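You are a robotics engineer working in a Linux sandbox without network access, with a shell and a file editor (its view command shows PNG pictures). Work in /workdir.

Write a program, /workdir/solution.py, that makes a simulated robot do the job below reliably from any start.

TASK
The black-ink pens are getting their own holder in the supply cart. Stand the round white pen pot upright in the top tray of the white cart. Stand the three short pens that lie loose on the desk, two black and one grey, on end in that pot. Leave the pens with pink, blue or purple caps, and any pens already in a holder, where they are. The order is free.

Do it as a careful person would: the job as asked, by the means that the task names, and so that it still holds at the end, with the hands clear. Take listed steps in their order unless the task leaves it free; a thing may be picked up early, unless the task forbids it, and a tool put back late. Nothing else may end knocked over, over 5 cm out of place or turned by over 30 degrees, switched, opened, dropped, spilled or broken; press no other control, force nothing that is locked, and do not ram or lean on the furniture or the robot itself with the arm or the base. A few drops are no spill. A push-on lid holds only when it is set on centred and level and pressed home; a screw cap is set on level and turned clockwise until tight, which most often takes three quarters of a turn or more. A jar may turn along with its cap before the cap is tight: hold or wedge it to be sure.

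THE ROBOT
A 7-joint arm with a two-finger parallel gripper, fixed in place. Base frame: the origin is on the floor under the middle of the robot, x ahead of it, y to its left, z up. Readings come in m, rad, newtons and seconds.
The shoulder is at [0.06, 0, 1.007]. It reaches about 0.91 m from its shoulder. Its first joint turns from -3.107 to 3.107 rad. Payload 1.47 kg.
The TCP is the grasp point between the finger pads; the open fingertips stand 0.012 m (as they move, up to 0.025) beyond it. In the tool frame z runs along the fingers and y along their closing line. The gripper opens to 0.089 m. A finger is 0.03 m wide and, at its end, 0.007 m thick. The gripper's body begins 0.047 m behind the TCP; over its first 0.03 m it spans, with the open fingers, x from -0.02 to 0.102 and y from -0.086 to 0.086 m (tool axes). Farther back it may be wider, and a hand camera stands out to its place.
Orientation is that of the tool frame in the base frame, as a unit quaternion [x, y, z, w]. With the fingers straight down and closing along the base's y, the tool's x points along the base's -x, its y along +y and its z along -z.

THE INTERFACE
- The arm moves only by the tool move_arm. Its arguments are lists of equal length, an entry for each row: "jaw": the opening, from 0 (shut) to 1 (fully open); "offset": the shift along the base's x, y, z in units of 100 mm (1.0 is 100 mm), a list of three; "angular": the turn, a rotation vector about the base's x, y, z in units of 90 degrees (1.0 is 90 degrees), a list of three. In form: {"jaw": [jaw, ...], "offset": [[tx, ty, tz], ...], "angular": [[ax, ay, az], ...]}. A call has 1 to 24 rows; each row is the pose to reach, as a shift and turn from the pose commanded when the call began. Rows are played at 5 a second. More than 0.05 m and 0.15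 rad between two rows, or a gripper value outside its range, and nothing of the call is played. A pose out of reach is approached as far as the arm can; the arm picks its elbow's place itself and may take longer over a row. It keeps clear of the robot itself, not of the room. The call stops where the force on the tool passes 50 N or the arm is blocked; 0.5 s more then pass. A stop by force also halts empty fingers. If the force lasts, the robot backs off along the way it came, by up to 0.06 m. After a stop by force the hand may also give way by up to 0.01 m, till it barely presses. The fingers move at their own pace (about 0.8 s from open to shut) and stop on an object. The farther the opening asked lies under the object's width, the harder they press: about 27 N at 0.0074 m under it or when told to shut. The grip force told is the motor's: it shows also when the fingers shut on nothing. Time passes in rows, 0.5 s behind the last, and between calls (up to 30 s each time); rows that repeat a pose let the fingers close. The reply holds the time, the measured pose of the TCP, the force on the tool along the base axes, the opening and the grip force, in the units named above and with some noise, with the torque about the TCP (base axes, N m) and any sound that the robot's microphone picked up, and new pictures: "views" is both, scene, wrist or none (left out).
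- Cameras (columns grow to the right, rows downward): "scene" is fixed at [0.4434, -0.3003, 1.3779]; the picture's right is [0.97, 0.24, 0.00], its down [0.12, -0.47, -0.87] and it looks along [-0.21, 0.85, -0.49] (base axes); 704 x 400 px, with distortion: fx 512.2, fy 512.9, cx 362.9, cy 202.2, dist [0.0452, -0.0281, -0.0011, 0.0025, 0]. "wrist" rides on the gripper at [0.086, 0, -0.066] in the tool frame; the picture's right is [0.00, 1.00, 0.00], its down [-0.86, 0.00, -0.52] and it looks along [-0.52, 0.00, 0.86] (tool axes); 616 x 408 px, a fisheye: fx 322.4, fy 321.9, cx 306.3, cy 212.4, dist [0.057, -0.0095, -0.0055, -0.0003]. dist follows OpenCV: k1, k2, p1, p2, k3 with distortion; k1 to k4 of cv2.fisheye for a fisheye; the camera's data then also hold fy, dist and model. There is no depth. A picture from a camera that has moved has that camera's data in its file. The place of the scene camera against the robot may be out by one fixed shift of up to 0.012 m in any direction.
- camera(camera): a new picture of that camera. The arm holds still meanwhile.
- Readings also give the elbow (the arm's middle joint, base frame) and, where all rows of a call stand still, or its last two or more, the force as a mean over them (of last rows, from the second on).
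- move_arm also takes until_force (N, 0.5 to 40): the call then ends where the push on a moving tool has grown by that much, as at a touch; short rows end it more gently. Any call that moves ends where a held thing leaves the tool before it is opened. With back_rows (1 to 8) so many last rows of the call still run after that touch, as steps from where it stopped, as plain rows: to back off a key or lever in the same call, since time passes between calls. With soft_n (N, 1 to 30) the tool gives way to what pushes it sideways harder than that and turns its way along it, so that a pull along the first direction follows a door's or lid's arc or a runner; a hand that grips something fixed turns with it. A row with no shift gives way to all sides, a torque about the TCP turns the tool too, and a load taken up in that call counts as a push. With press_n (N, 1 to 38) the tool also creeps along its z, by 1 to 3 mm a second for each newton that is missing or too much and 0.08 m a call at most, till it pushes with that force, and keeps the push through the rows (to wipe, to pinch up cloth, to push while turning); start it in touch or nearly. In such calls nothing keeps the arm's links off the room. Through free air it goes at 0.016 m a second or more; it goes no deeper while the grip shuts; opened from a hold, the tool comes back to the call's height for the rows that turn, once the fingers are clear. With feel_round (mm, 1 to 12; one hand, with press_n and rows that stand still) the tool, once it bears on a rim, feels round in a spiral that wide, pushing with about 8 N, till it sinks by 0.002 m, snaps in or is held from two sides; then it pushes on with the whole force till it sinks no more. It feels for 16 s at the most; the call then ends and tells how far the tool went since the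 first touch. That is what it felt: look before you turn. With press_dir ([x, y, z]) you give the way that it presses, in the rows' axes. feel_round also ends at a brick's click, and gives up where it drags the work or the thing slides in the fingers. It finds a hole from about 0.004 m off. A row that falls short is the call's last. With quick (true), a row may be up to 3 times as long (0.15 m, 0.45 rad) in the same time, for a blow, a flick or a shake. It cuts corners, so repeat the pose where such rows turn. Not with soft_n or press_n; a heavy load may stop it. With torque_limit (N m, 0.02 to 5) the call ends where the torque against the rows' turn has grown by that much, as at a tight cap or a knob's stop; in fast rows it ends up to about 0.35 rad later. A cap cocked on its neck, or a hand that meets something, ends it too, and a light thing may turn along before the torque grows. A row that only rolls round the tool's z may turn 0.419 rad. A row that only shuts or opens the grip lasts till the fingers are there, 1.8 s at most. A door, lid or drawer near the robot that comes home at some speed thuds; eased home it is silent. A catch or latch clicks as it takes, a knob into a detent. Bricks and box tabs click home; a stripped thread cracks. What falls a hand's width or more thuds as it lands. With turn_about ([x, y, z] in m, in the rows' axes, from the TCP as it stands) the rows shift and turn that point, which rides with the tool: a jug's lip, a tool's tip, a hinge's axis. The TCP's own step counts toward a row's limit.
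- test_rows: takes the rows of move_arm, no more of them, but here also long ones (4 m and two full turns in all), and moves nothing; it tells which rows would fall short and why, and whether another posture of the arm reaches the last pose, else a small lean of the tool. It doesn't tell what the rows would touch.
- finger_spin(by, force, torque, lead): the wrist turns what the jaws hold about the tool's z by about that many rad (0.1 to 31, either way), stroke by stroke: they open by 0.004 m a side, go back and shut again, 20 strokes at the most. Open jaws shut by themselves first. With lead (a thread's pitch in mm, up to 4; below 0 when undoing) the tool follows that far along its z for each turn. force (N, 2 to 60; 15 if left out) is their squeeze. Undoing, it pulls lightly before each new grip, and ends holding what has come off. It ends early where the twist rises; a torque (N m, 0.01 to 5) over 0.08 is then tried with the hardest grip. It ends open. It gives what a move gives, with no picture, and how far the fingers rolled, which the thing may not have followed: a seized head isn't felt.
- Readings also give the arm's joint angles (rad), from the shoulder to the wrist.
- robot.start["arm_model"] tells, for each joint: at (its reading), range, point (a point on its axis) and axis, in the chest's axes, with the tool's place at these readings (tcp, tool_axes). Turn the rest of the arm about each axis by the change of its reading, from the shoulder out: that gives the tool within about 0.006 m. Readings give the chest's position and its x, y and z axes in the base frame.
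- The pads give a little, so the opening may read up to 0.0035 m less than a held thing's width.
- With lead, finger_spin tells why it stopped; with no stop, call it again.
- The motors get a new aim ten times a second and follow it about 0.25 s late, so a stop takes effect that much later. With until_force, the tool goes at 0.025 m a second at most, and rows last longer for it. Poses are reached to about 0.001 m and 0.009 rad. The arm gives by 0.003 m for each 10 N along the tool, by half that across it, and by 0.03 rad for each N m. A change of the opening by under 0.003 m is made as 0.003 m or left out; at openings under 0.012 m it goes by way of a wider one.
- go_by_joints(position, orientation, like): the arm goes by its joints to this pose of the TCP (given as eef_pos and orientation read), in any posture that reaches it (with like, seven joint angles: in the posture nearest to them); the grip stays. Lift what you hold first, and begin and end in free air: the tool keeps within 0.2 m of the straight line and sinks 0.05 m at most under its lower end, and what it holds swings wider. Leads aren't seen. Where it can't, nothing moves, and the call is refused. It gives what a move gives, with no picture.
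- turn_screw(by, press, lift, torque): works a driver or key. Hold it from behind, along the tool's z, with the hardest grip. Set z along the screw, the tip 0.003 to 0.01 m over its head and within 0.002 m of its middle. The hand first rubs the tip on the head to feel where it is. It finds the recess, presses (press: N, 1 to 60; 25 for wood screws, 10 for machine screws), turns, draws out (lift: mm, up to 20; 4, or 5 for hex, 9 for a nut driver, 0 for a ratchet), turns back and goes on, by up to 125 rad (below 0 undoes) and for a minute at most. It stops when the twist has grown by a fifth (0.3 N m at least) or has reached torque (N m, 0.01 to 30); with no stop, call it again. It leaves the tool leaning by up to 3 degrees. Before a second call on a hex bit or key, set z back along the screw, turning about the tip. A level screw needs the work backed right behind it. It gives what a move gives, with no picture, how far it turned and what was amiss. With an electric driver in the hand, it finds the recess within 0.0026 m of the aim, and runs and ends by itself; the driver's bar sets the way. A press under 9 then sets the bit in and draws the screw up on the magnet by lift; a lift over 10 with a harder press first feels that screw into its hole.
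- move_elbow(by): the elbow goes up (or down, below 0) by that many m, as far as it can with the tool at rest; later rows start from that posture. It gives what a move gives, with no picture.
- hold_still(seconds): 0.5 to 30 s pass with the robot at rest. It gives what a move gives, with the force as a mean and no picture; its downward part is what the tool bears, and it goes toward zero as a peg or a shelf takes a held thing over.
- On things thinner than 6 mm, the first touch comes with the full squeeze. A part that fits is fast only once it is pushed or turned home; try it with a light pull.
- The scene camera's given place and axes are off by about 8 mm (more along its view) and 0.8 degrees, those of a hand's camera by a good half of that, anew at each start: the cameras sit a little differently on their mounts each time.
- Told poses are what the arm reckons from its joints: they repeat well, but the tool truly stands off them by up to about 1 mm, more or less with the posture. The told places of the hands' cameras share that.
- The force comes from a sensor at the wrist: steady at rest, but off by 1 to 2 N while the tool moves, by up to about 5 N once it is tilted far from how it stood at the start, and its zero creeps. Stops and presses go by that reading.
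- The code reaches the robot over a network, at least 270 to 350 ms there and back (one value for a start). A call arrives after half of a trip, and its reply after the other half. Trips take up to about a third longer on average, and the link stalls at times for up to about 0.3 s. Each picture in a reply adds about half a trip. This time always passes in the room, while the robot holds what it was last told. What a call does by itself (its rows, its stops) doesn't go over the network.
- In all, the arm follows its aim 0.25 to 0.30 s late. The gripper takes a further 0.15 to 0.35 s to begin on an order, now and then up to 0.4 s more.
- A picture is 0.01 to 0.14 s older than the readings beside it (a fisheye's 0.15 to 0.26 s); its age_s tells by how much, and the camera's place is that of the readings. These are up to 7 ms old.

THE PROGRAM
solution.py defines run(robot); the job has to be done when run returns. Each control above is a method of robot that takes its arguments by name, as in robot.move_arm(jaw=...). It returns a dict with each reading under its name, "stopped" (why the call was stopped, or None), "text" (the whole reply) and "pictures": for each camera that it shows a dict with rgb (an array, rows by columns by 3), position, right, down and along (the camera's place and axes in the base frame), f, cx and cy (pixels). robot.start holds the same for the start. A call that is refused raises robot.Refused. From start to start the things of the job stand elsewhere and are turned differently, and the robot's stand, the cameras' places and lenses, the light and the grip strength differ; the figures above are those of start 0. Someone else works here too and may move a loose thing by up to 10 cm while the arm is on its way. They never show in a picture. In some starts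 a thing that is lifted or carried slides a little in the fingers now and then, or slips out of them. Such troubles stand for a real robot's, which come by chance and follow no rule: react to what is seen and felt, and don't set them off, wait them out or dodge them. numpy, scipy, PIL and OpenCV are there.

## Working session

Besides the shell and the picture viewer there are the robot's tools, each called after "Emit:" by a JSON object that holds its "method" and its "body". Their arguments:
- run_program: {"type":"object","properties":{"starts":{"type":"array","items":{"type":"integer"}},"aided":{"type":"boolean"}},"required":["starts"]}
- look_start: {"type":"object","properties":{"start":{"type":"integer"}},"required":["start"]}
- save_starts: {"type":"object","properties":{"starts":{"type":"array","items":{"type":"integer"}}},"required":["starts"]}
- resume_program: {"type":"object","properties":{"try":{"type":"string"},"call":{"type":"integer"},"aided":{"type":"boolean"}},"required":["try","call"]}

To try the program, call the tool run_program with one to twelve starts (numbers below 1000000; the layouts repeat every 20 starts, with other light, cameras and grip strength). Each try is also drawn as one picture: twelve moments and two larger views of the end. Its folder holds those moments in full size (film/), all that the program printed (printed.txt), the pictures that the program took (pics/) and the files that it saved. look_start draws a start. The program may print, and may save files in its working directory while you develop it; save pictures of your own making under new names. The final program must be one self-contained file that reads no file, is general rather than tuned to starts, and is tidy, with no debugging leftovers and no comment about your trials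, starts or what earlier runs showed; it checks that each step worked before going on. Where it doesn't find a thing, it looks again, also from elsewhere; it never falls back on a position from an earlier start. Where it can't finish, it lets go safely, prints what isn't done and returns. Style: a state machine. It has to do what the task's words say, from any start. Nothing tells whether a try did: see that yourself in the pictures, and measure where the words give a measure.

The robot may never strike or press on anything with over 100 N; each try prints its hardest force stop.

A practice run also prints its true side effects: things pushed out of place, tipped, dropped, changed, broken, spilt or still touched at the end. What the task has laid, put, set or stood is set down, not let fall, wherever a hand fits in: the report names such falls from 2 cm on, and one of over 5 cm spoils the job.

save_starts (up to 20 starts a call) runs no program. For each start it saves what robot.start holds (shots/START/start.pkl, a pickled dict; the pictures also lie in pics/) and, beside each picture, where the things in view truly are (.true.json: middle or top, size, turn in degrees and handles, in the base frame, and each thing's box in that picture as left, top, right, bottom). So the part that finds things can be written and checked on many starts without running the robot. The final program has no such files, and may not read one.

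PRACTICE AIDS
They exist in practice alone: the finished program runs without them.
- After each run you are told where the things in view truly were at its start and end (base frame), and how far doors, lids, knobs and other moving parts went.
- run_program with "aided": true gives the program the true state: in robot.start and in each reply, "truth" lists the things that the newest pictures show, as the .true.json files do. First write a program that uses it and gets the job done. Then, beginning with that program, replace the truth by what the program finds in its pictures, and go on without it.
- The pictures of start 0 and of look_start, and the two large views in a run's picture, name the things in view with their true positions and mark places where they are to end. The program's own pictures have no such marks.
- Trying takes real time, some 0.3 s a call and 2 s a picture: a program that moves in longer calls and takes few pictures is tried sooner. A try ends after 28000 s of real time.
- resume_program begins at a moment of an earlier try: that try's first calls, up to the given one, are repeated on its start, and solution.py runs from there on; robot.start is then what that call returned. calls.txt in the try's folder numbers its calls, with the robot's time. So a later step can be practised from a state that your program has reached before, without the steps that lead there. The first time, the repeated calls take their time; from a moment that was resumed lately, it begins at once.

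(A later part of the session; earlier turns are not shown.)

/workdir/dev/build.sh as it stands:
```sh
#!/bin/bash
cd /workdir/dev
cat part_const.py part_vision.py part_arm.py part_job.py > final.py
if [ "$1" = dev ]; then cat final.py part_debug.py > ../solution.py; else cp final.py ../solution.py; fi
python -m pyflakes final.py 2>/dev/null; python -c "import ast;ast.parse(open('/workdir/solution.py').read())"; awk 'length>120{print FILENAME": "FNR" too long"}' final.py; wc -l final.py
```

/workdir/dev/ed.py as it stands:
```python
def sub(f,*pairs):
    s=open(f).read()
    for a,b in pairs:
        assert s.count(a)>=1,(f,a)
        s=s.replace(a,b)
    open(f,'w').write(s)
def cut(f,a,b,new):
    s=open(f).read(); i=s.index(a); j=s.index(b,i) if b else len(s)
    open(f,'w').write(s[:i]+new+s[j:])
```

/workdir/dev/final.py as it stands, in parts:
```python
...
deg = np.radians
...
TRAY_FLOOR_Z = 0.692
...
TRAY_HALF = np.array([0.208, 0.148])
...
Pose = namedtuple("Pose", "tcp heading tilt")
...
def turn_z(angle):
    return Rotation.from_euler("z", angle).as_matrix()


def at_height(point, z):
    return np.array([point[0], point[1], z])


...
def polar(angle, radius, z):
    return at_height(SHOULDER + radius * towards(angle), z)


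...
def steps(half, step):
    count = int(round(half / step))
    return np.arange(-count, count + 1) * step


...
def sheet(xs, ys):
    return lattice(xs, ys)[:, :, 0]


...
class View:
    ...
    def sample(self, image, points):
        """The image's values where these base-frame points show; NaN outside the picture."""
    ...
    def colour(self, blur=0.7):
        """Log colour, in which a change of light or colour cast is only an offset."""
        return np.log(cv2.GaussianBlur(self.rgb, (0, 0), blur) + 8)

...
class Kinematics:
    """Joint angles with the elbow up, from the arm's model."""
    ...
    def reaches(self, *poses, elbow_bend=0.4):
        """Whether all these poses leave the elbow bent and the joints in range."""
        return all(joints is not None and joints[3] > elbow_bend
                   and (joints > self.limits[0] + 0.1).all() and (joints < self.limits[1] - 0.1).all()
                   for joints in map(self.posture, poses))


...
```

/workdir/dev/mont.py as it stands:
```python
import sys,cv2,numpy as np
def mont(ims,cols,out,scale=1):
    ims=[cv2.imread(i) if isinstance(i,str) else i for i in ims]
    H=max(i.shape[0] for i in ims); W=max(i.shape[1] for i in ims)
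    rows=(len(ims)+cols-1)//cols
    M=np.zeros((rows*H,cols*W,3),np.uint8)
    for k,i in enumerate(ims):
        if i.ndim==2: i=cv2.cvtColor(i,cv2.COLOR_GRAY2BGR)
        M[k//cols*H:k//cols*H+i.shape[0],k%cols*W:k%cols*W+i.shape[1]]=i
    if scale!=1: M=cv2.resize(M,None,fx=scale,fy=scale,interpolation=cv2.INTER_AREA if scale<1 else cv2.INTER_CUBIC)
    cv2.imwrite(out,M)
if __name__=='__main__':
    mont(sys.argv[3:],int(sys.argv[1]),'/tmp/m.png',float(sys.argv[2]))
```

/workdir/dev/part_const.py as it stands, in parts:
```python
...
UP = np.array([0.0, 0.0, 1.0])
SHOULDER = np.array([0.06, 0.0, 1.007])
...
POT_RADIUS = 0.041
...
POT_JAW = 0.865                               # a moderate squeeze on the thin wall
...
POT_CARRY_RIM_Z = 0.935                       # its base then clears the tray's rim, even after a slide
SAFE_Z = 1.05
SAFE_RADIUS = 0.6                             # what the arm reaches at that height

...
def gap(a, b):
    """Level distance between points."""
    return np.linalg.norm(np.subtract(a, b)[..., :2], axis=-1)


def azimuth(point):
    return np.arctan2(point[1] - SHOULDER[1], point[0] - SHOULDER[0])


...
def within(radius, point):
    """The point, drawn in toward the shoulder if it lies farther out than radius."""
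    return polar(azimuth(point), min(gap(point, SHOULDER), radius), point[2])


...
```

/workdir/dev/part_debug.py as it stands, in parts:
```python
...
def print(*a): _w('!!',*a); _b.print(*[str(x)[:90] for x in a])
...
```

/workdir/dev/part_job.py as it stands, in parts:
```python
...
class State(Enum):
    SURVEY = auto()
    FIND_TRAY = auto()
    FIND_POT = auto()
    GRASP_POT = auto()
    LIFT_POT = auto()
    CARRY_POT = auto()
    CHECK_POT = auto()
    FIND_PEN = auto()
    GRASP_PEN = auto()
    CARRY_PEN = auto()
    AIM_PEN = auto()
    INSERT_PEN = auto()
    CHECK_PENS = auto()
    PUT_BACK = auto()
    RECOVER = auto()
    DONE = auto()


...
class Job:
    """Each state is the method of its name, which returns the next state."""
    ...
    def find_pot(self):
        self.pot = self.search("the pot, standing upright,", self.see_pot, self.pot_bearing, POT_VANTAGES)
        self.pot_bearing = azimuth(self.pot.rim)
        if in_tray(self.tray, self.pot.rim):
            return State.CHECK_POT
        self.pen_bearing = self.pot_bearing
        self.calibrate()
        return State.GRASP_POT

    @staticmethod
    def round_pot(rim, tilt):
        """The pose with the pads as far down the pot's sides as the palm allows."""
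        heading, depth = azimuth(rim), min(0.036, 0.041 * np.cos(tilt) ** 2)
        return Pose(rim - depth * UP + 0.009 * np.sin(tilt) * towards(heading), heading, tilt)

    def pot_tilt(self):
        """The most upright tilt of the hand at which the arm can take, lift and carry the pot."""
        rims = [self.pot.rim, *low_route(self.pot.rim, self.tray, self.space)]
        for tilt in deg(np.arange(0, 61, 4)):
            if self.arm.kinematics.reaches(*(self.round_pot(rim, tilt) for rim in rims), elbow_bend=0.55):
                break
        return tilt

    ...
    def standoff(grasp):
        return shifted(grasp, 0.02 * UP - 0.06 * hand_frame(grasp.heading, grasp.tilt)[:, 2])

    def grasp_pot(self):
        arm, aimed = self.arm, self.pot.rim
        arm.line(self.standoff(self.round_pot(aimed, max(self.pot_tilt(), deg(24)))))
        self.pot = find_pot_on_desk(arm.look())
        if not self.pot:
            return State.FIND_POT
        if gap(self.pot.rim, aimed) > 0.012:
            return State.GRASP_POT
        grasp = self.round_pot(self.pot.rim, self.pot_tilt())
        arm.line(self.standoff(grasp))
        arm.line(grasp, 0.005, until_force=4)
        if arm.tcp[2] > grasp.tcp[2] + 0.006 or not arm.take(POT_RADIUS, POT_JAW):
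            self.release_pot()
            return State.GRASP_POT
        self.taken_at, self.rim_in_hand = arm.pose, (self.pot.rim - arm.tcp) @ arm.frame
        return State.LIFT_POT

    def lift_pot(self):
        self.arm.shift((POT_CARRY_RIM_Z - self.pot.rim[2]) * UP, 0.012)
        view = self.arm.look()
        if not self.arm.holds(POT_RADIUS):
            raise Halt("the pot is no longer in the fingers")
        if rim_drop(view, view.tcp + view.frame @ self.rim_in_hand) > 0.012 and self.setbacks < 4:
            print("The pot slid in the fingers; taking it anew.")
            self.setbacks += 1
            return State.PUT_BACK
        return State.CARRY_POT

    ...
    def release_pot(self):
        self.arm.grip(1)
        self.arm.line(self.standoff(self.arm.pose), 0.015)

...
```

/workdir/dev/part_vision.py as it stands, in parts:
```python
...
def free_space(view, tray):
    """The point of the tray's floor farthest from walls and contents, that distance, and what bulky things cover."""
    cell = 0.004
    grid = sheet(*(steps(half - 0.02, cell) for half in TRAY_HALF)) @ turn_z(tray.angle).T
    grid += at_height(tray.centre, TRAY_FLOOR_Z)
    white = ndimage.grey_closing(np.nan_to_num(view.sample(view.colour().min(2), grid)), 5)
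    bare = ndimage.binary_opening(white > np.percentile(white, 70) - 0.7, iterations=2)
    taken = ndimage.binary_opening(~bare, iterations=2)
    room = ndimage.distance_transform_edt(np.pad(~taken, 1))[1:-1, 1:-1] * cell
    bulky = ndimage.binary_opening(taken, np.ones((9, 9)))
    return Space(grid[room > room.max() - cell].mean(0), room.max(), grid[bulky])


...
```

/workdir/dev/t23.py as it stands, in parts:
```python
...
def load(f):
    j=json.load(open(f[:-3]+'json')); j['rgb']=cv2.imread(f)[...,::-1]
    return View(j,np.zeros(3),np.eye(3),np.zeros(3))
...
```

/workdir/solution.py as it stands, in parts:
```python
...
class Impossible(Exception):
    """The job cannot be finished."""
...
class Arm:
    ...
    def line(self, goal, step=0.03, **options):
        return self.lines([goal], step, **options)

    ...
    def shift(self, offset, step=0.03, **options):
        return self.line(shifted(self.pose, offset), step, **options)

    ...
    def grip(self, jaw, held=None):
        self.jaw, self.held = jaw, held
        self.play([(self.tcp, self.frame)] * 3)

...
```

View /tmp/m.png

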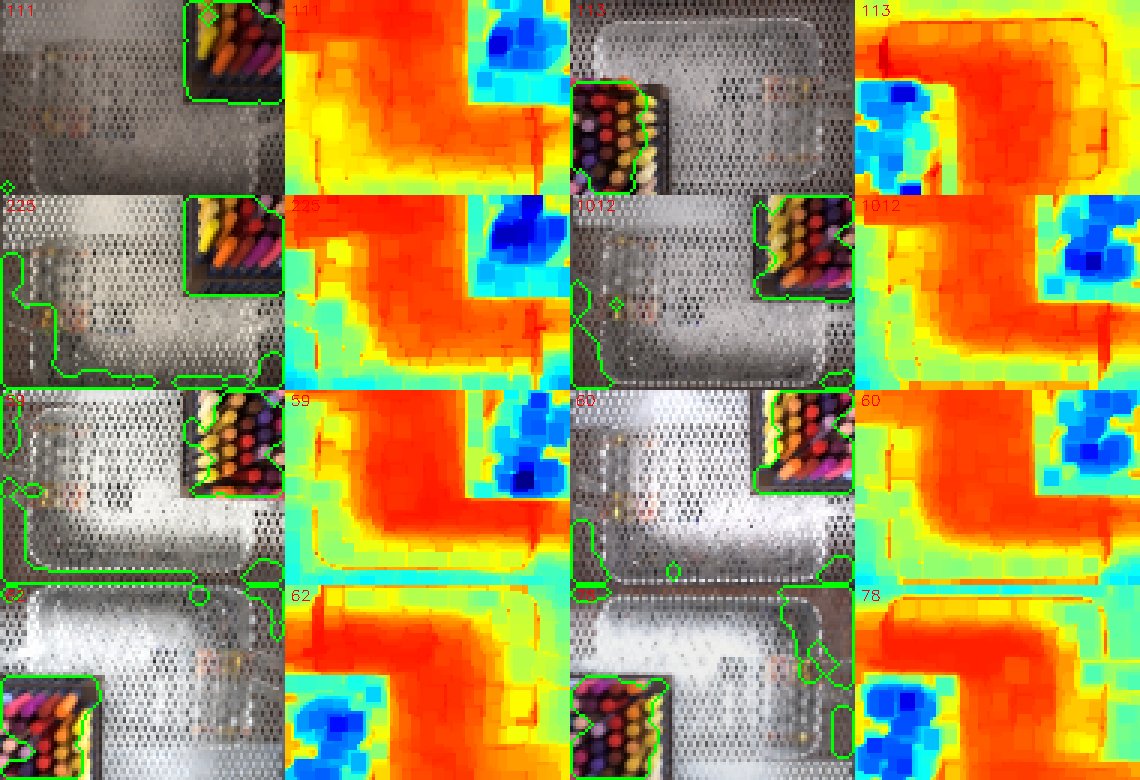

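```bash
cd /workdir/dev; cat > t25.py <<'E'
import pickle,numpy as np,cv2,sys
from final import *
V=pickle.load(open('/tmp/trays.pkl','rb'))
R=[];S=[]
for n,v,tray in V:
    cell=0.004
    grid = sheet(*(steps(half - 0.02, cell) for half in TRAY_HALF)) @ turn_z(tray.angle).T
    grid += at_height(tray.centre, TRAY_FLOOR_Z)
    col=np.nan_to_num(v.sample(v.colour(),grid))
    white = ndimage.grey_closing(col.min(2), 5)
    white-=np.percentile(white, 70)
    bare = ndimage.binary_opening(white > - 0.7, iterations=2)
    taken = ndimage.binary_opening(~bare, iterations=2)
    lab,k=ndimage.label(taken)
    chroma=np.ptp(col-np.median(col[bare],0),axis=2)
    comps=[(white[lab==i].min().round(2),np.percentile(chroma[lab==i],80).round(2),int((lab==i).sum()),n) for i in range(1,k+1)]
    comps.sort(key=lambda c:-c[2]*c[1]); R.append(comps[0]); S+=comps[1:]
f=lambda L:[(float(round(float(a),2)),float(round(float(b),2)),c,d) for a,b,c,d in L]
print('rack',f(sorted(R)[-6:])); print('rack chroma',f(sorted(R,key=lambda c:c[1])[:6]))
print('shadow',f(sorted(S)[:8])); print('shadow chroma',f(sorted(S,key=lambda c:-c[1])[:8]))
E
python t25.py
```

```text
rack [(-1.59, 1.26, 1137, '12'), (-1.58, 1.23, 965, '100'), (-1.58, 1.24, 1114, '50'), (-1.58, 1.29, 1095, '55'), (-1.56, 1.2, 1096, '40'), (-1.5, 1.29, 931, '239')]
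rack chroma [(-1.97, 1.11, 1258, '53'), (-1.72, 1.16, 1150, '1014'), (-1.82, 1.16, 944, '41'), (-1.72, 1.17, 954, '114'), (-1.72, 1.17, 922, '78'), (-1.73, 1.18, 904, '40')]
shadow [(-1.61, 0.86, 21, '74'), (-1.61, 1.03, 13, '63'), (-1.39, 1.3, 21, '44'), (-1.35, 0.1, 33, '1014'), (-1.29, 0.06, 75, '73'), (-1.26, 0.13, 231, '225'), (-1.18, 0.2, 844, '225'), (-1.12, 1.22, 13, '41')]
shadow chroma [(-1.39, 1.3, 21, '44'), (-1.12, 1.22, 13, '41'), (-1.61, 1.03, 13, '63'), (-1.61, 0.86, 21, '74'), (-0.7, 0.5, 13, '1012'), (-0.73, 0.32, 28, '59'), (-0.9, 0.31, 664, '78'), (-0.95, 0.3, 79, '27')]
```

```bash
cd /workdir/dev; cp ../solution.py /workdir/dev/solution_025.py; python - <<'E'
from ed import *
sub('part_vision.py',('''    white = ndimage.grey_closing(np.nan_to_num(view.sample(view.colour().min(2), grid)), 5)
    bare = ndimage.binary_opening(white > np.percentile(white, 70) - 0.7, iterations=2)
    taken = ndimage.binary_opening(~bare, iterations=2)
''','''    colour = np.nan_to_num(view.sample(view.colour(), grid))
    white = ndimage.grey_closing(colour.min(2), 5)
    white -= np.percentile(white, 70)
    dim = ndimage.binary_opening(~ndimage.binary_opening(white > -0.7, iterations=2), iterations=2)
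    solid = ndimage.binary_erosion((white < -1.4) | (np.ptp(colour, axis=2) > 0.8))  # a shadow is a mild grey
    taken = ndimage.binary_propagation(dim & solid, mask=dim)
'''))
E
./build.sh; python - <<'E'
import pickle,numpy as np
from final import *
V=pickle.load(open('/tmp/trays.pkl','rb'))
A=[]
for n,v,t in V:
    s=free_space(v,t); o=((s.spot-t.centre)@turn_z(t.angle))[:2]
    c=(s.contents-t.centre)@turn_z(t.angle); c[:,:2]*=-np.sign(o[0])
    A.append((abs(o[0]),abs(o[1]),s.room,len(c),c[:,0].min(),c[:,1].min()))
    if abs(o[0])<0.054 or abs(o[1])>0.005: print(n,o.round(3),s.room.round(3))
print(np.percentile(A,[0,50,100],axis=0).round(3))
E
```

```text
1023 final.py
113 [ 0.052 -0.   ] 0.132
49 [-0.052  0.   ] 0.132
[[ 5.200e-02  0.000e+00  1.200e-01  7.970e+02  5.200e-02 -6.400e-02]
 [ 6.600e-02  1.000e-03  1.240e-01  9.290e+02  6.000e-02 -8.000e-03]
 [ 7.200e-02  2.000e-03  1.320e-01  1.215e+03  9.200e-02 -4.000e-03]]
```

Emit:
{"method": "run_program", "body": {"starts": [300,302,303,305,307,309,312,313,316,317,318,319]}}

```text
start 300: the program ran to its end; ended at 313 s after 125 calls; force stops 0; side effects: none; picture: runs/026_start300/film.png
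truly, at the start (base frame, m): pen pot middle [0.491, 0.637, 0.809], turned -87.0 degrees; cart top tray top [0.0, 0.6, 0.692], turned 0.0 degrees; drawing pen middle [0.45, 0.362, 0.766], turned 0.0 degrees; drawing pen middle [0.53, 0.392, 0.766], turned 0.0 degrees; fineliner middle [0.6, 0.389, 0.765], turned 0.0 degrees; brush pen cap middle [0.071, 0.593, 0.855], turned -75.0 degrees; brush pen cap middle [0.086, 0.593, 0.855], turned -105.0 degrees; brush pen cap middle [0.1, 0.593, 0.855], turned -35.0 degrees; brush pen cap middle [0.056, 0.607, 0.855], turned -58.0 degrees; brush pen cap middle [0.115, 0.593, 0.855], turned 5.0 degrees; brush pen cap middle [0.071, 0.612, 0.855], turned 18.0 degrees; brush pen cap middle [0.091, 0.607, 0.855], turned -9.0 degrees; brush pen cap middle [0.056, 0.622, 0.855], turned -57.0 degrees; brush pen cap middle [0.135, 0.593, 0.855], turned -50.0 degrees; brush pen cap middle [0.105, 0.607, 0.855], turned -160.0 degrees; brush pen cap middle [0.12, 0.607, 0.855], turned -46.0 degrees
truly, at the end (base frame, m): pen pot middle [-0.065, 0.598, 0.741], turned -43.0 degrees; cart top tray top [0.0, 0.6, 0.692], turned 0.0 degrees; drawing pen middle [-0.055, 0.604, 0.763], turned 128.0 degrees; drawing pen middle [-0.054, 0.617, 0.769], turned 124.0 degrees; fineliner middle [-0.045, 0.595, 0.765], turned 103.0 degrees; brush pen cap middle [0.056, 0.607, 0.855], turned -58.0 degrees; brush pen cap middle [0.056, 0.622, 0.855], turned -57.0 degrees; brush pen cap middle [0.056, 0.636, 0.855], turned -84.0 degrees; brush pen cap middle [0.071, 0.593, 0.855], turned -75.0 degrees; brush pen cap middle [0.071, 0.612, 0.855], turned 18.0 degrees; brush pen cap middle [0.056, 0.655, 0.855], turned -104.0 degrees; brush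 pen cap middle [0.071, 0.626, 0.855], turned 0.0 degrees; brush pen cap middle [0.056, 0.67, 0.855], turned -125.0 degrees; brush pen cap middle [0.071, 0.641, 0.855], turned -125.0 degrees; brush pen cap middle [0.086, 0.593, 0.855], turned -105.0 degrees; brush pen cap middle [0.071, 0.655, 0.855], turned 84.0 degrees
The pot slid in the fingers; taking it anew.
The pot stands in the top tray with the three pens in it.

start 302: the program ran to its end; ended at 291 s after 116 calls; force stops 0; side effects: none; picture: runs/026_start302/film.png
truly, at the start (base frame, m): pen pot middle [0.691, 0.177, 0.809], turned -133.0 degrees; cart top tray top [0.424, 0.495, 0.692], turned -45.0 degrees; drawing pen middle [0.574, 0.009, 0.766], turned -45.0 degrees; drawing pen middle [0.652, -0.027, 0.766], turned -45.0 degrees; fineliner middle [0.7, -0.078, 0.765], turned -45.0 degrees; drawing pen cap middle [0.614, 0.049, 0.766], turned -45.0 degrees
truly, at the end (base frame, m): pen pot middle [0.373, 0.497, 0.741], turned -92.0 degrees; drawing pen middle [0.393, 0.507, 0.768], turned 85.0 degrees; drawing pen middle [0.382, 0.483, 0.764], turned 73.0 degrees; fineliner middle [0.392, 0.493, 0.766], turned 63.0 degrees; brush pen cap middle [0.469, 0.461, 0.855], turned -103.0 degrees; brush pen cap middle [0.479, 0.471, 0.855], turned -102.0 degrees; brush pen cap middle [0.469, 0.44, 0.855], turned -120.0 degrees; brush pen cap middle [0.489, 0.481, 0.855], turned -129.0 degrees; brush pen cap middle [0.483, 0.454, 0.855], turned -27.0 degrees; brush pen cap middle [0.493, 0.464, 0.855], turned -45.0 degrees; brush pen cap middle [0.479, 0.429, 0.855], turned -150.0 degrees; brush pen cap middle [0.503, 0.495, 0.855], turned -149.0 degrees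; brush pen cap middle [0.503, 0.474, 0.855], turned -170.0 degrees; brush pen cap middle [0.5, 0.45, 0.855], turned -82.0 degrees; brush pen cap middle [0.493, 0.436, 0.855], turned -54.0 degrees; brush pen cap middle [0.513, 0.505, 0.855], turned -170.0 degrees
CARRY_POT: stopped in row 21: the held thing left the tool; the commanded pose is now the measured one
The pot stands in the top tray with the three pens in it.

start 303: the program ran to its end; ended at 283 s after 113 calls; force stops 0; side effects: none; picture: runs/026_start303/film.png
truly, at the start (base frame, m): pen pot middle [0.786, 0.083, 0.809], turned -180.0 degrees; cart top tray top [0.389, 0.46, 0.692], turned -45.0 degrees; drawing pen middle [0.539, -0.027, 0.766], turned -45.0 degrees; drawing pen middle [0.617, -0.062, 0.766], turned -45.0 degrees; fineliner middle [0.664, -0.113, 0.765], turned -45.0 degrees; brush pen cap middle [0.5, 0.339, 0.855], turned -95.0 degrees; brush pen cap middle [0.489, 0.349, 0.855], turned -40.0 degrees; brush pen cap middle [0.51, 0.328, 0.855], turned -30.0 degrees; brush pen cap middle [0.479, 0.359, 0.855], turned -95.0 degrees; brush pen cap middle [0.465, 0.373, 0.855], turned -40.0 degrees; brush pen cap middle [0.454, 0.384, 0.855], turned -80.0 degrees; brush pen cap middle [0.51, 0.349, 0.855], turned 40.0 degrees; brush pen cap middle [0.52, 0.338, 0.855], turned -68.0 degrees; brush pen cap middle [0.489, 0.369, 0.855], turned -115.0 degrees; brush pen cap middle [0.531, 0.328, 0.855], turned 35.0 degrees; brush pen cap middle [0.444, 0.394, 0.855], turned -150.0 degrees
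truly, at the end (base frame, m): pen pot middle [0.342, 0.504, 0.741], turned -125.0 degrees; cart top tray top [0.389, 0.46, 0.692], turned -45.0 degrees; drawing pen middle [0.353, 0.498, 0.763], turned 82.0 degrees; drawing pen middle [0.357, 0.508, 0.764], turned 105.0 degrees; fineliner middle [0.354, 0.485, 0.766], turned 62.0 degrees; brush pen cap middle [0.434, 0.425, 0.855], turned -103.0 degrees; brush pen cap middle [0.444, 0.435, 0.855], turned -102.0 degrees; brush pen cap middle [0.454, 0.445, 0.855], turned -129.0 degrees; brush pen cap middle [0.468, 0.459, 0.855], turned -149.0 degrees; brush pen cap middle [0.434, 0.404, 0.855], turned -120.0 degrees; brush pen cap middle [0.448, 0.418, 0.855], turned -27.0 degrees; brush pen cap middle [0.458, 0.428, 0.855], turned -45.0 degrees; brush pen cap middle [0.478, 0.469, 0.855], turned -170.0 degrees; brush pen cap middle [0.468, 0.438, 0.855], turned -170.0 degrees; brush pen cap middle [0.478, 0.449, 0.855], turned 39.0 degrees; brush pen cap middle [0.488, 0.479, 0.855], turned -141.0 degrees
The pot stands in the top tray with the three pens in it.

start 305: the program ran to its end; ended at 334 s after 155 calls; force stops 0; side effects: none; picture: runs/026_start305/film.png
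truly, at the start (base frame, m): pen pot middle [0.588, 0.635, 0.809], turned -178.0 degrees; cart top tray top [0.05, 0.65, 0.692], turned 0.0 degrees; drawing pen middle [0.5, 0.412, 0.766], turned 0.0 degrees; drawing pen middle [0.58, 0.442, 0.766], turned 0.0 degrees; fineliner middle [0.65, 0.439, 0.765], turned 0.0 degrees; brush pen cap middle [0.121, 0.643, 0.855], turned -75.0 degrees; brush pen cap middle [0.106, 0.657, 0.855], turned -58.0 degrees; brush pen cap middle [0.136, 0.643, 0.855], turned -105.0 degrees; brush pen cap middle [0.121, 0.662, 0.855], turned 18.0 degrees; brush pen cap middle [0.106, 0.672, 0.855], turned -57.0 degrees; brush pen cap middle [0.15, 0.643, 0.855], turned -35.0 degrees; brush pen cap middle [0.141, 0.657, 0.855], turned -9.0 degrees; brush pen cap middle [0.165, 0.643, 0.855], turned 5.0 degrees; brush pen cap middle [0.121, 0.676, 0.855], turned 0.0 degrees; brush pen cap middle [0.106, 0.686, 0.855], turned -84.0 degrees; brush pen cap middle [0.136, 0.672, 0.855], turned -37.0 degrees
truly, at the end (base frame, m): pen pot middle [0.665, 0.698, 0.809], turned -177.0 degrees; cart top tray top [0.05, 0.65, 0.692], turned 0.0 degrees; drawing pen middle [0.5, 0.412, 0.766], turned 0.0 degrees; drawing pen middle [0.58, 0.442, 0.766], turned 0.0 degrees; fineliner middle [0.65, 0.439, 0.765], turned 0.0 degrees; drawing pen cap middle [0.5, 0.468, 0.766], turned 0.0 degrees; drawing pen cap middle [0.58, 0.498, 0.766], turned 0.0 degrees; brush pen cap middle [0.243, 0.657, 0.855], turned 80.0 degrees; brush pen cap middle [0.228, 0.643, 0.855], turned 15.0 degrees; brush pen cap middle [0.243, 0.672, 0.855], turned -129.0 degrees; brush pen cap middle [0.228, 0.657, 0.855], turned -23.0 degrees; brush pen cap middle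 [0.214, 0.643, 0.855], turned -50.0 degrees; fineliner cap middle [0.65, 0.493, 0.766], turned 0.0 degrees; brush pen cap middle [0.243, 0.686, 0.855], turned 39.0 degrees; brush pen cap middle [0.214, 0.657, 0.855], turned 85.0 degrees; brush pen cap middle [0.199, 0.643, 0.855], turned 5.0 degrees
GRASP_POT: the arm fell short of its aim
GRASP_POT: the arm fell short of its aim
GRASP_POT: the arm fell short of its aim
GRASP_POT: the arm fell short of its aim
GRASP_POT: the arm fell short of its aim
GRASP_POT: the arm fell short of its aim
GRASP_POT: the arm fell short of its aim
GRASP_POT: the arm fell short of its aim
GRASP_POT: the arm fell short of its aim
GRASP_POT: the arm fell short of its aim
GRASP_POT: the arm fell short of its aim
GRASP_POT: the arm fell short of its aim
GRASP_POT: the arm fell short of its aim
Not finished: the step GRASP_POT keeps failing.
The pot does not stand in the tray.
3 of the 3 pens do not stand in the pot.

start 307: the program ran to its end; ended at 277 s after 110 calls; force stops 0; side effects: none; picture: runs/026_start307/film.png
truly, at the start (base frame, m): pen pot middle [0.448, 0.66, 0.809], turned 68.0 degrees; cart top tray top [0.0, 0.65, 0.692], turned 0.0 degrees; drawing pen middle [0.45, 0.412, 0.766], turned 0.0 degrees; drawing pen middle [0.53, 0.442, 0.766], turned 0.0 degrees; fineliner middle [0.6, 0.439, 0.765], turned 0.0 degrees
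truly, at the end (base frame, m): pen pot middle [-0.07, 0.644, 0.741], turned 110.0 degrees; drawing pen middle [-0.056, 0.657, 0.767], turned 124.0 degrees; drawing pen middle [-0.058, 0.644, 0.763], turned 125.0 degrees; fineliner middle [-0.05, 0.633, 0.767], turned 98.0 degrees; brush pen cap middle [0.056, 0.657, 0.855], turned -58.0 degrees; brush pen cap middle [0.071, 0.643, 0.855], turned -75.0 degrees; brush pen cap middle [0.056, 0.672, 0.855], turned -57.0 degrees; brush pen cap middle [0.071, 0.662, 0.855], turned 18.0 degrees; brush pen cap middle [0.056, 0.686, 0.855], turned -84.0 degrees; brush pen cap middle [0.086, 0.643, 0.855], turned -105.0 degrees; brush pen cap middle [0.071, 0.676, 0.855], turned 0.0 degrees; brush pen cap middle [0.056, 0.705, 0.855], turned -104.0 degrees; brush pen cap middle [0.071, 0.691, 0.855], turned -125.0 degrees; brush pen cap middle [0.091, 0.657, 0.855], turned -9.0 degrees; brush pen cap middle [0.086, 0.672, 0.855], turned -37.0 degrees; brush pen cap middle [0.1, 0.643, 0.855], turned -35.0 degrees
The pot stands in the top tray with the three pens in it.

start 309: the program ran to its end; ended at 105 s after 43 calls; force stops 0; side effects: pen pot tipped; picture: runs/026_start309/film.png
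truly, at the start (base frame, m): pen pot middle [0.57, 0.526, 0.809], turned 66.0 degrees; cart top tray top [0.0, 0.55, 0.692], turned 0.0 degrees; drawing pen middle [0.45, 0.312, 0.766], turned 0.0 degrees; drawing pen middle [0.53, 0.342, 0.766], turned 0.0 degrees; fineliner middle [0.6, 0.339, 0.765], turned 0.0 degrees; drawing pen cap middle [0.45, 0.368, 0.766], turned 0.0 degrees; drawing pen cap middle [0.53, 0.398, 0.766], turned 0.0 degrees; fineliner cap middle [0.6, 0.393, 0.766], turned 0.0 degrees; brush pen cap middle [0.178, 0.543, 0.855], turned 15.0 degrees; brush pen cap middle [0.193, 0.557, 0.855], turned 80.0 degrees
truly, at the end (base frame, m): pen pot middle [0.373, 0.539, 0.8], turned 72.0 degrees; cart top tray top [0.0, 0.55, 0.692], turned 0.0 degrees; drawing pen middle [0.45, 0.312, 0.766], turned 0.0 degrees; drawing pen middle [0.53, 0.342, 0.766], turned 0.0 degrees; fineliner middle [0.6, 0.339, 0.765], turned 0.0 degrees
CARRY_POT: stopped in row 6: the held thing left the tool; the commanded pose is now the measured one
Not finished: the pot, standing upright, was not found.
The pot does not stand in the tray.
3 of the 3 pens do not stand in the pot.

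start 312: the program ran to its end; ended at 292 s after 117 calls; force stops 0; side effects: none; picture: runs/026_start312/film.png
truly, at the start (base frame, m): pen pot middle [0.481, 0.608, 0.809], turned -34.0 degrees; cart top tray top [0.05, 0.65, 0.692], turned 0.0 degrees; drawing pen middle [0.5, 0.412, 0.766], turned 0.0 degrees; drawing pen middle [0.58, 0.442, 0.766], turned 0.0 degrees; fineliner middle [0.65, 0.439, 0.765], turned 0.0 degrees; brush pen cap middle [0.228, 0.643, 0.855], turned 15.0 degrees; brush pen cap middle [0.214, 0.643, 0.855], turned -50.0 degrees; brush pen cap middle [0.199, 0.643, 0.855], turned 5.0 degrees; brush pen cap middle [0.185, 0.643, 0.855], turned -50.0 degrees; brush pen cap middle [0.243, 0.657, 0.855], turned 80.0 degrees; brush pen cap middle [0.228, 0.657, 0.855], turned -23.0 degrees; brush pen cap middle [0.165, 0.643, 0.855], turned 5.0 degrees; brush pen cap middle [0.214, 0.657, 0.855], turned 85.0 degrees; brush pen cap middle [0.15, 0.643, 0.855], turned -35.0 degrees; brush pen cap middle [0.185, 0.657, 0.855], turned -70.0 degrees; brush pen cap middle [0.199, 0.662, 0.855], turned -72.0 degrees
truly, at the end (base frame, m): pen pot middle [-0.018, 0.65, 0.741], turned 13.0 degrees; drawing pen middle [-0.006, 0.65, 0.763], turned 120.0 degrees; drawing pen middle [-0.008, 0.661, 0.764], turned 150.0 degrees; fineliner middle [0.003, 0.64, 0.766], turned 91.0 degrees; brush pen cap middle [0.106, 0.657, 0.855], turned -58.0 degrees; brush pen cap middle [0.106, 0.672, 0.855], turned -57.0 degrees; brush pen cap middle [0.121, 0.643, 0.855], turned -75.0 degrees; brush pen cap middle [0.106, 0.686, 0.855], turned -84.0 degrees; brush pen cap middle [0.121, 0.662, 0.855], turned 18.0 degrees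; brush pen cap middle [0.121, 0.676, 0.855], turned 0.0 degrees; brush pen cap middle [0.136, 0.643, 0.855], turned -105.0 degrees; brush pen cap middle [0.106, 0.705, 0.855], turned -104.0 degrees; brush pen cap middle [0.121, 0.691, 0.855], turned -125.0 degrees; brush pen cap middle [0.141, 0.657, 0.855], turned -9.0 degrees; brush pen cap middle [0.136, 0.672, 0.855], turned -37.0 degrees; brush pen cap middle [0.106, 0.72, 0.855], turned -125.0 degrees
The pot stands in the top tray with the three pens in it.

start 313: the program ran to its end; ended at 319 s after 122 calls; force stops 0; side effects: none; picture: runs/026_start313/film.png
truly, at the start (base frame, m): pen pot middle [0.707, 0.162, 0.809], turned -99.0 degrees; cart top tray top [0.353, 0.424, 0.692], turned -45.0 degrees; drawing pen middle [0.503, -0.062, 0.766], turned -45.0 degrees; drawing pen middle [0.581, -0.097, 0.766], turned -45.0 degrees; fineliner middle [0.629, -0.149, 0.765], turned -45.0 degrees; brush pen cap middle [0.464, 0.303, 0.855], turned -95.0 degrees; brush pen cap middle [0.474, 0.293, 0.855], turned -30.0 degrees; brush pen cap middle [0.454, 0.314, 0.855], turned -40.0 degrees; brush pen cap middle [0.443, 0.324, 0.855], turned -95.0 degrees; brush pen cap middle [0.429, 0.338, 0.855], turned -40.0 degrees; brush pen cap middle [0.419, 0.348, 0.855], turned -80.0 degrees; brush pen cap middle [0.474, 0.314, 0.855], turned 40.0 degrees; brush pen cap middle [0.485, 0.303, 0.855], turned -68.0 degrees; brush pen cap middle [0.495, 0.293, 0.855], turned 35.0 degrees; brush pen cap middle [0.454, 0.334, 0.855], turned -115.0 degrees; brush pen cap middle [0.409, 0.359, 0.855], turned -150.0 degrees
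truly, at the end (base frame, m): pen pot middle [0.312, 0.466, 0.741], turned -51.0 degrees; drawing pen middle [0.331, 0.471, 0.767], turned 84.0 degrees; drawing pen middle [0.324, 0.448, 0.768], turned 79.0 degrees; fineliner middle [0.321, 0.462, 0.761], turned 62.0 degrees; brush pen cap middle [0.398, 0.39, 0.855], turned -103.0 degrees; brush pen cap middle [0.408, 0.4, 0.855], turned -102.0 degrees; brush pen cap middle [0.419, 0.41, 0.855], turned -129.0 degrees; brush pen cap middle [0.432, 0.424, 0.855], turned -149.0 degrees; brush pen cap middle [0.398, 0.369, 0.855], turned -120.0 degrees; brush pen cap middle [0.412, 0.383, 0.855], turned -27.0 degrees; brush pen cap middle [0.422, 0.393, 0.855], turned -45.0 degrees; brush pen cap middle [0.442, 0.434, 0.855], turned -170.0 degrees; brush pen cap middle [0.432, 0.403, 0.855], turned -170.0 degrees; brush pen cap middle [0.443, 0.413, 0.855], turned 39.0 degrees; brush pen cap middle [0.453, 0.444, 0.855], turned -141.0 degrees; brush pen cap middle [0.409, 0.359, 0.855], turned -150.0 degrees
The pot stands in the top tray with the three pens in it.

start 316: the program ran to its end; ended at 278 s after 112 calls; force stops 0; side effects: none; picture: runs/026_start316/film.png
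truly, at the start (base frame, m): pen pot middle [0.4, 0.6, 0.809], turned -15.0 degrees; cart top tray top [0.0, 0.65, 0.692], turned 0.0 degrees; drawing pen middle [0.45, 0.412, 0.766], turned 0.0 degrees; drawing pen middle [0.53, 0.442, 0.766], turned 0.0 degrees; fineliner middle [0.6, 0.439, 0.765], turned 0.0 degrees; brush pen cap middle [0.071, 0.643, 0.855], turned -75.0 degrees; brush pen cap middle [0.086, 0.643, 0.855], turned -105.0 degrees; brush pen cap middle [0.1, 0.643, 0.855], turned -35.0 degrees; brush pen cap middle [0.056, 0.657, 0.855], turned -58.0 degrees; brush pen cap middle [0.115, 0.643, 0.855], turned 5.0 degrees; brush pen cap middle [0.071, 0.662, 0.855], turned 18.0 degrees; brush pen cap middle [0.091, 0.657, 0.855], turned -9.0 degrees; brush pen cap middle [0.135, 0.643, 0.855], turned -50.0 degrees; brush pen cap middle [0.105, 0.657, 0.855], turned -160.0 degrees; brush pen cap middle [0.056, 0.672, 0.855], turned -57.0 degrees; brush pen cap middle [0.12, 0.657, 0.855], turned -46.0 degrees
truly, at the end (base frame, m): pen pot middle [-0.071, 0.651, 0.741], turned 24.0 degrees; cart top tray top [0.0, 0.65, 0.692], turned 0.0 degrees; drawing pen middle [-0.061, 0.669, 0.767], turned 125.0 degrees; drawing pen middle [-0.061, 0.657, 0.763], turned 129.0 degrees; fineliner middle [-0.05, 0.645, 0.766], turned 97.0 degrees; brush pen cap middle [0.056, 0.657, 0.855], turned -58.0 degrees; brush pen cap middle [0.071, 0.643, 0.855], turned -75.0 degrees; brush pen cap middle [0.056, 0.672, 0.855], turned -57.0 degrees; brush pen cap middle [0.071, 0.662, 0.855], turned 18.0 degrees; brush pen cap middle [0.056, 0.686, 0.855], turned -84.0 degrees; brush pen cap middle [0.086, 0.643, 0.855], turned -105.0 degrees; brush pen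 cap middle [0.071, 0.676, 0.855], turned 0.0 degrees; brush pen cap middle [0.056, 0.705, 0.855], turned -104.0 degrees; brush pen cap middle [0.071, 0.691, 0.855], turned -125.0 degrees; brush pen cap middle [0.091, 0.657, 0.855], turned -9.0 degrees; brush pen cap middle [0.086, 0.672, 0.855], turned -37.0 degrees
The pot stands in the top tray with the three pens in it.

start 317: the program ran to its end; ended at 288 s after 111 calls; force stops 0; side effects: none; picture: runs/026_start317/film.png
truly, at the start (base frame, m): pen pot middle [0.575, 0.254, 0.809], turned 62.0 degrees; cart top tray top [0.05, 0.6, 0.692], turned 0.0 degrees; drawing pen middle [0.5, 0.362, 0.766], turned 0.0 degrees; drawing pen middle [0.58, 0.392, 0.766], turned 0.0 degrees; fineliner middle [0.65, 0.389, 0.765], turned 0.0 degrees
truly, at the end (base frame, m): pen pot middle [-0.023, 0.596, 0.741], turned 134.0 degrees; cart top tray top [0.05, 0.6, 0.692], turned 0.0 degrees; drawing pen middle [-0.012, 0.595, 0.763], turned 133.0 degrees; drawing pen middle [-0.012, 0.607, 0.764], turned 133.0 degrees; fineliner middle [-0.003, 0.583, 0.767], turned 93.0 degrees; brush pen cap middle [0.106, 0.607, 0.855], turned -58.0 degrees; brush pen cap middle [0.106, 0.622, 0.855], turned -57.0 degrees; brush pen cap middle [0.106, 0.636, 0.855], turned -84.0 degrees; brush pen cap middle [0.121, 0.593, 0.855], turned -75.0 degrees; brush pen cap middle [0.106, 0.655, 0.855], turned -104.0 degrees; brush pen cap middle [0.121, 0.612, 0.855], turned 18.0 degrees; brush pen cap middle [0.121, 0.626, 0.855], turned 0.0 degrees; brush pen cap middle [0.106, 0.67, 0.855], turned -125.0 degrees; brush pen cap middle [0.121, 0.641, 0.855], turned -125.0 degrees; brush pen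 cap middle [0.121, 0.655, 0.855], turned 84.0 degrees; brush pen cap middle [0.106, 0.684, 0.855], turned -96.0 degrees
The pot stands in the top tray with the three pens in it.

start 318: the program ran to its end; ended at 285 s after 110 calls; force stops 0; side effects: none; picture: runs/026_start318/film.png
truly, at the start (base frame, m): pen pot middle [0.67, 0.179, 0.809], turned 12.0 degrees; cart top tray top [0.389, 0.46, 0.692], turned -45.0 degrees; drawing pen middle [0.539, -0.027, 0.766], turned -45.0 degrees; drawing pen middle [0.617, -0.062, 0.766], turned -45.0 degrees; fineliner middle [0.664, -0.113, 0.765], turned -45.0 degrees; brush pen cap middle [0.434, 0.404, 0.855], turned -120.0 degrees; brush pen cap middle [0.434, 0.425, 0.855], turned -103.0 degrees; brush pen cap middle [0.444, 0.394, 0.855], turned -150.0 degrees; brush pen cap middle [0.448, 0.418, 0.855], turned -27.0 degrees; brush pen cap middle [0.454, 0.384, 0.855], turned -80.0 degrees; brush pen cap middle [0.444, 0.435, 0.855], turned -102.0 degrees; brush pen cap middle [0.458, 0.4, 0.855], turned -54.0 degrees; brush pen cap middle [0.458, 0.428, 0.855], turned -45.0 degrees; brush pen cap middle [0.465, 0.373, 0.855], turned -40.0 degrees; brush pen cap middle [0.465, 0.414, 0.855], turned -82.0 degrees; brush pen cap middle [0.469, 0.39, 0.855], turned 155.0 degrees
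truly, at the end (base frame, m): pen pot middle [0.342, 0.507, 0.741], turned 57.0 degrees; cart top tray top [0.389, 0.46, 0.692], turned -45.0 degrees; drawing pen middle [0.357, 0.513, 0.764], turned 110.0 degrees; drawing pen middle [0.359, 0.5, 0.767], turned 83.0 degrees; fineliner middle [0.353, 0.49, 0.765], turned 53.0 degrees; brush pen cap middle [0.434, 0.425, 0.855], turned -103.0 degrees; brush pen cap middle [0.444, 0.435, 0.855], turned -102.0 degrees; brush pen cap middle [0.454, 0.445, 0.855], turned -129.0 degrees; brush pen cap middle [0.468, 0.459, 0.855], turned -149.0 degrees; brush pen cap middle [0.434, 0.404, 0.855], turned -120.0 degrees; brush pen cap middle [0.448, 0.418, 0.855], turned -27.0 degrees; brush pen cap middle [0.458, 0.428, 0.855], turned -45.0 degrees; brush pen cap middle [0.478, 0.469, 0.855], turned -170.0 degrees; brush pen cap middle [0.468, 0.438, 0.855], turned -170.0 degrees; brush pen cap middle [0.478, 0.449, 0.855], turned 39.0 degrees; brush pen cap middle [0.488, 0.479, 0.855], turned -141.0 degrees
The pot stands in the top tray with the three pens in it.

start 319: the program ran to its end; ended at 289 s after 111 calls; force stops 0; side effects: none; picture: runs/026_start319/film.png
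truly, at the start (base frame, m): pen pot middle [0.508, 0.237, 0.809], turned 87.0 degrees; cart top tray top [0.05, 0.6, 0.692], turned 0.0 degrees; drawing pen middle [0.5, 0.362, 0.766], turned 0.0 degrees; drawing pen middle [0.58, 0.392, 0.766], turned 0.0 degrees; fineliner middle [0.65, 0.389, 0.765], turned 0.0 degrees
truly, at the end (base frame, m): pen pot middle [-0.017, 0.597, 0.741], turned 157.0 degrees; cart top tray top [0.05, 0.6, 0.692], turned 0.0 degrees; drawing pen middle [-0.007, 0.605, 0.763], turned 124.0 degrees; drawing pen middle [-0.006, 0.618, 0.768], turned 122.0 degrees; fineliner middle [0.004, 0.595, 0.766], turned 96.0 degrees; brush pen cap middle [0.106, 0.607, 0.855], turned -58.0 degrees; brush pen cap middle [0.106, 0.622, 0.855], turned -57.0 degrees; brush pen cap middle [0.106, 0.636, 0.855], turned -84.0 degrees; brush pen cap middle [0.106, 0.655, 0.855], turned -104.0 degrees; brush pen cap middle [0.121, 0.593, 0.855], turned -75.0 degrees; brush pen cap middle [0.121, 0.612, 0.855], turned 18.0 degrees; brush pen cap middle [0.121, 0.626, 0.855], turned 0.0 degrees; brush pen cap middle [0.106, 0.67, 0.855], turned -125.0 degrees; brush pen cap middle [0.121, 0.641, 0.855], turned -125.0 degrees; brush pen cap middle [0.121, 0.655, 0.855], turned 84.0 degrees; brush pen cap middle [0.106, 0.684, 0.855], turned -96.0 degrees
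The pot stands in the top tray with the three pens in it.
```

```bash
cd /workdir/dev; python - <<'E'
import cv2,glob,json
from mont import mont
ims=[]
for s,ks in ((305,(5,6,7)),(309,(5,6,7,8,9,10))):
    fs=sorted(glob.glob(f'/workdir/runs/026_start{s}/pics/*wrist.png'))
    for k in ks:
        im=cv2.imread(fs[k]); j=json.load(open(fs[k][:-3]+'json')); print(s,fs[k][-14:],j['position'])
        cv2.putText(im,f'{s} {fs[k][-13:-10]}',(5,20),0,0.7,(0,255,0),2); ims.append(im)
mont(ims,3,'/tmp/m.png',0.7)
E
python - <<'E'
import pickle,glob,numpy as np
from final import *
st=pickle.load(open(sorted(glob.glob('/workdir/shots/*/start.pkl'))[0],'rb'))
k=Kinematics(st)
print(k.limits.round(2)); print(k.points.round(3), k.tcp)
for tilt in range(0,91,10):
    row=[]
    for z in (0.83,0.907):
      for eb in (0.55,0.3,0.2):
        r=0.6
        while k.reaches(Pose(polar(0.8,r,z),0.8,deg(tilt)),elbow_bend=eb): r+=0.005
        row.append(round(r-0.005,3))
    print(tilt,row)
E
```

```text
305 /013_wrist.png [0.4577, 0.4779, 1.2087]
305 /016_wrist.png [0.5977, 0.6446, 1.0032]
305 /018_wrist.png [0.6281, 0.6538, 1.0081]
309 /014_wrist.png [0.4937, 0.4427, 1.2083]
309 /017_wrist.png [0.5949, 0.5475, 0.9948]
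309 /023_wrist.png [0.624, 0.5815, 0.9781]
309 /026_wrist.png [0.4471, 0.5688, 0.9778]
309 /034_wrist.png [0.4107, 0.5106, 1.2081]
309 /036_wrist.png [0.5943, 0.3147, 1.208]
[[-3.05 -2.02 -3.05 -0.05 -3.05 -1.66 -3.05]
 [ 3.05  2.06  3.05  3.16  3.05  3.11  3.05]]
[[ 0.06   0.     1.007]
 [ 0.06   0.     1.007]
 [ 0.035 -0.079  1.288]
 [ 0.05  -0.031  1.303]
 [ 0.152  0.3    1.358]
 [ 0.152  0.3    1.358]
 [ 0.175  0.372  1.26 ]] [0.1752 0.3723 1.1107]
0 [0.715, 0.72, 0.72, 0.705, 0.705, 0.705]
10 [0.76, 0.76, 0.76, 0.75, 0.75, 0.75]
20 [0.8, 0.8, 0.8, 0.79, 0.795, 0.795]
30 [0.835, 0.835, 0.835, 0.83, 0.83, 0.83]
40 [0.86, 0.865, 0.865, 0.86, 0.86, 0.86]
50 [0.88, 0.88, 0.88, 0.885, 0.885, 0.885]
60 [0.885, 0.885, 0.885, 0.895, 0.895, 0.895]
70 [0.88, 0.885, 0.885, 0.895, 0.9, 0.9]
80 [0.865, 0.87, 0.87, 0.89, 0.89, 0.89]
90 [0.595, 0.595, 0.595, 0.865, 0.87, 0.87]
```

View /tmp/m.png

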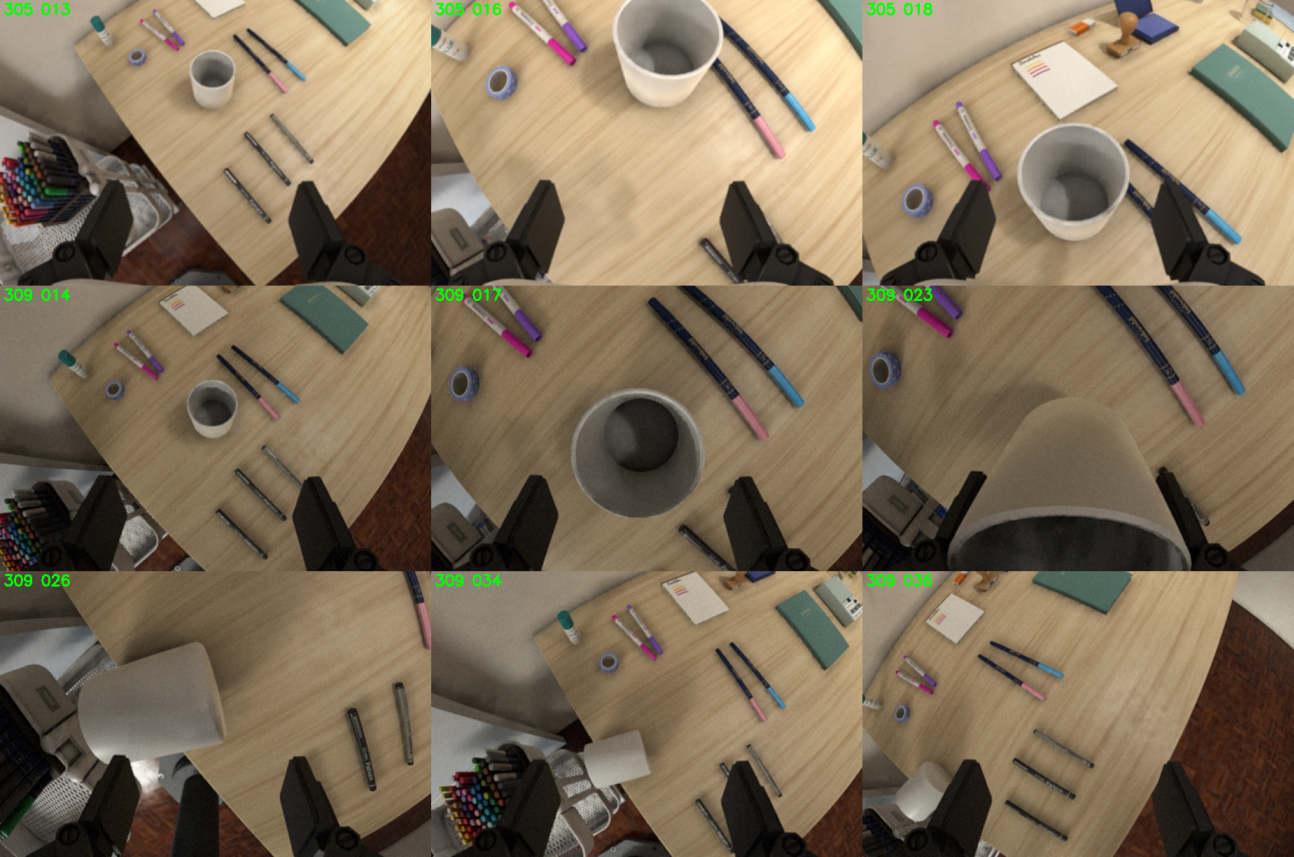

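```bash
cd /workdir/dev; cp ../solution.py solution_026.py; mkdir -p v_026; cp part_*.py v_026/; python - <<'E'
from ed import *
sub('part_const.py',('''SAFE_Z = 1.05
''','''POT_REACH = 0.855                             # from the shoulder; a pot beyond it is first slid nearer
FULL_STRETCH = 0.882                          # of the TCP at the pot's height
SAFE_Z = 1.05
'''))
sub('part_job.py',('''    GRASP_POT = auto()
''','''    FETCH_POT = auto()
    GRASP_POT = auto()
'''),('''        arm.line(self.standoff(self.round_pot(aimed, max(self.pot_tilt(), deg(24)))))
''','''        arm.line(self.standoff(self.round_pot(within(FULL_STRETCH, aimed), max(self.pot_tilt(), deg(24)))))
'''),('''            return State.GRASP_POT
        grasp = self.round_pot(self.pot.rim, self.pot_tilt())
''','''            return State.GRASP_POT
        if gap(self.pot.rim, SHOULDER) > POT_REACH:
            return State.FETCH_POT
        grasp = self.round_pot(self.pot.rim, self.pot_tilt())
'''),('''    def lift_pot(self):
''','''    def fetch_pot(self):
        """Nips the near half of a far pot with the fingertips and slides it within reach."""
        arm, rim = self.arm, self.pot.rim
        radius = min(gap(rim, SHOULDER) - 0.008, FULL_STRETCH)
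        short = max(gap(rim, SHOULDER) - radius - 0.02, 0)  # from the fingertips to the pot's axis
        if short > 0.7 * POT_RADIUS:
            raise Impossible("the pot stands out of reach")
        nip = Pose(within(radius, rim - 0.025 * UP), azimuth(rim), deg(60))
        arm.line(self.standoff(nip))
        arm.line(nip, 0.005, until_force=4)
        arm.grip(POT_JAW * np.sqrt(1 - (short / POT_RADIUS) ** 2))
        self.pot = self.pot._replace(rim=within(POT_REACH - 0.015, rim))
        arm.shift(self.pot.rim - rim, 0.005, until_force=8)
        self.release_pot()
        return State.GRASP_POT

    def lift_pot(self):
'''))
E
./build.sh dev; cat >> ../solution.py <<'E'
Job.find_pen=lambda s: State.DONE
E
```

```text
1044 final.py
```

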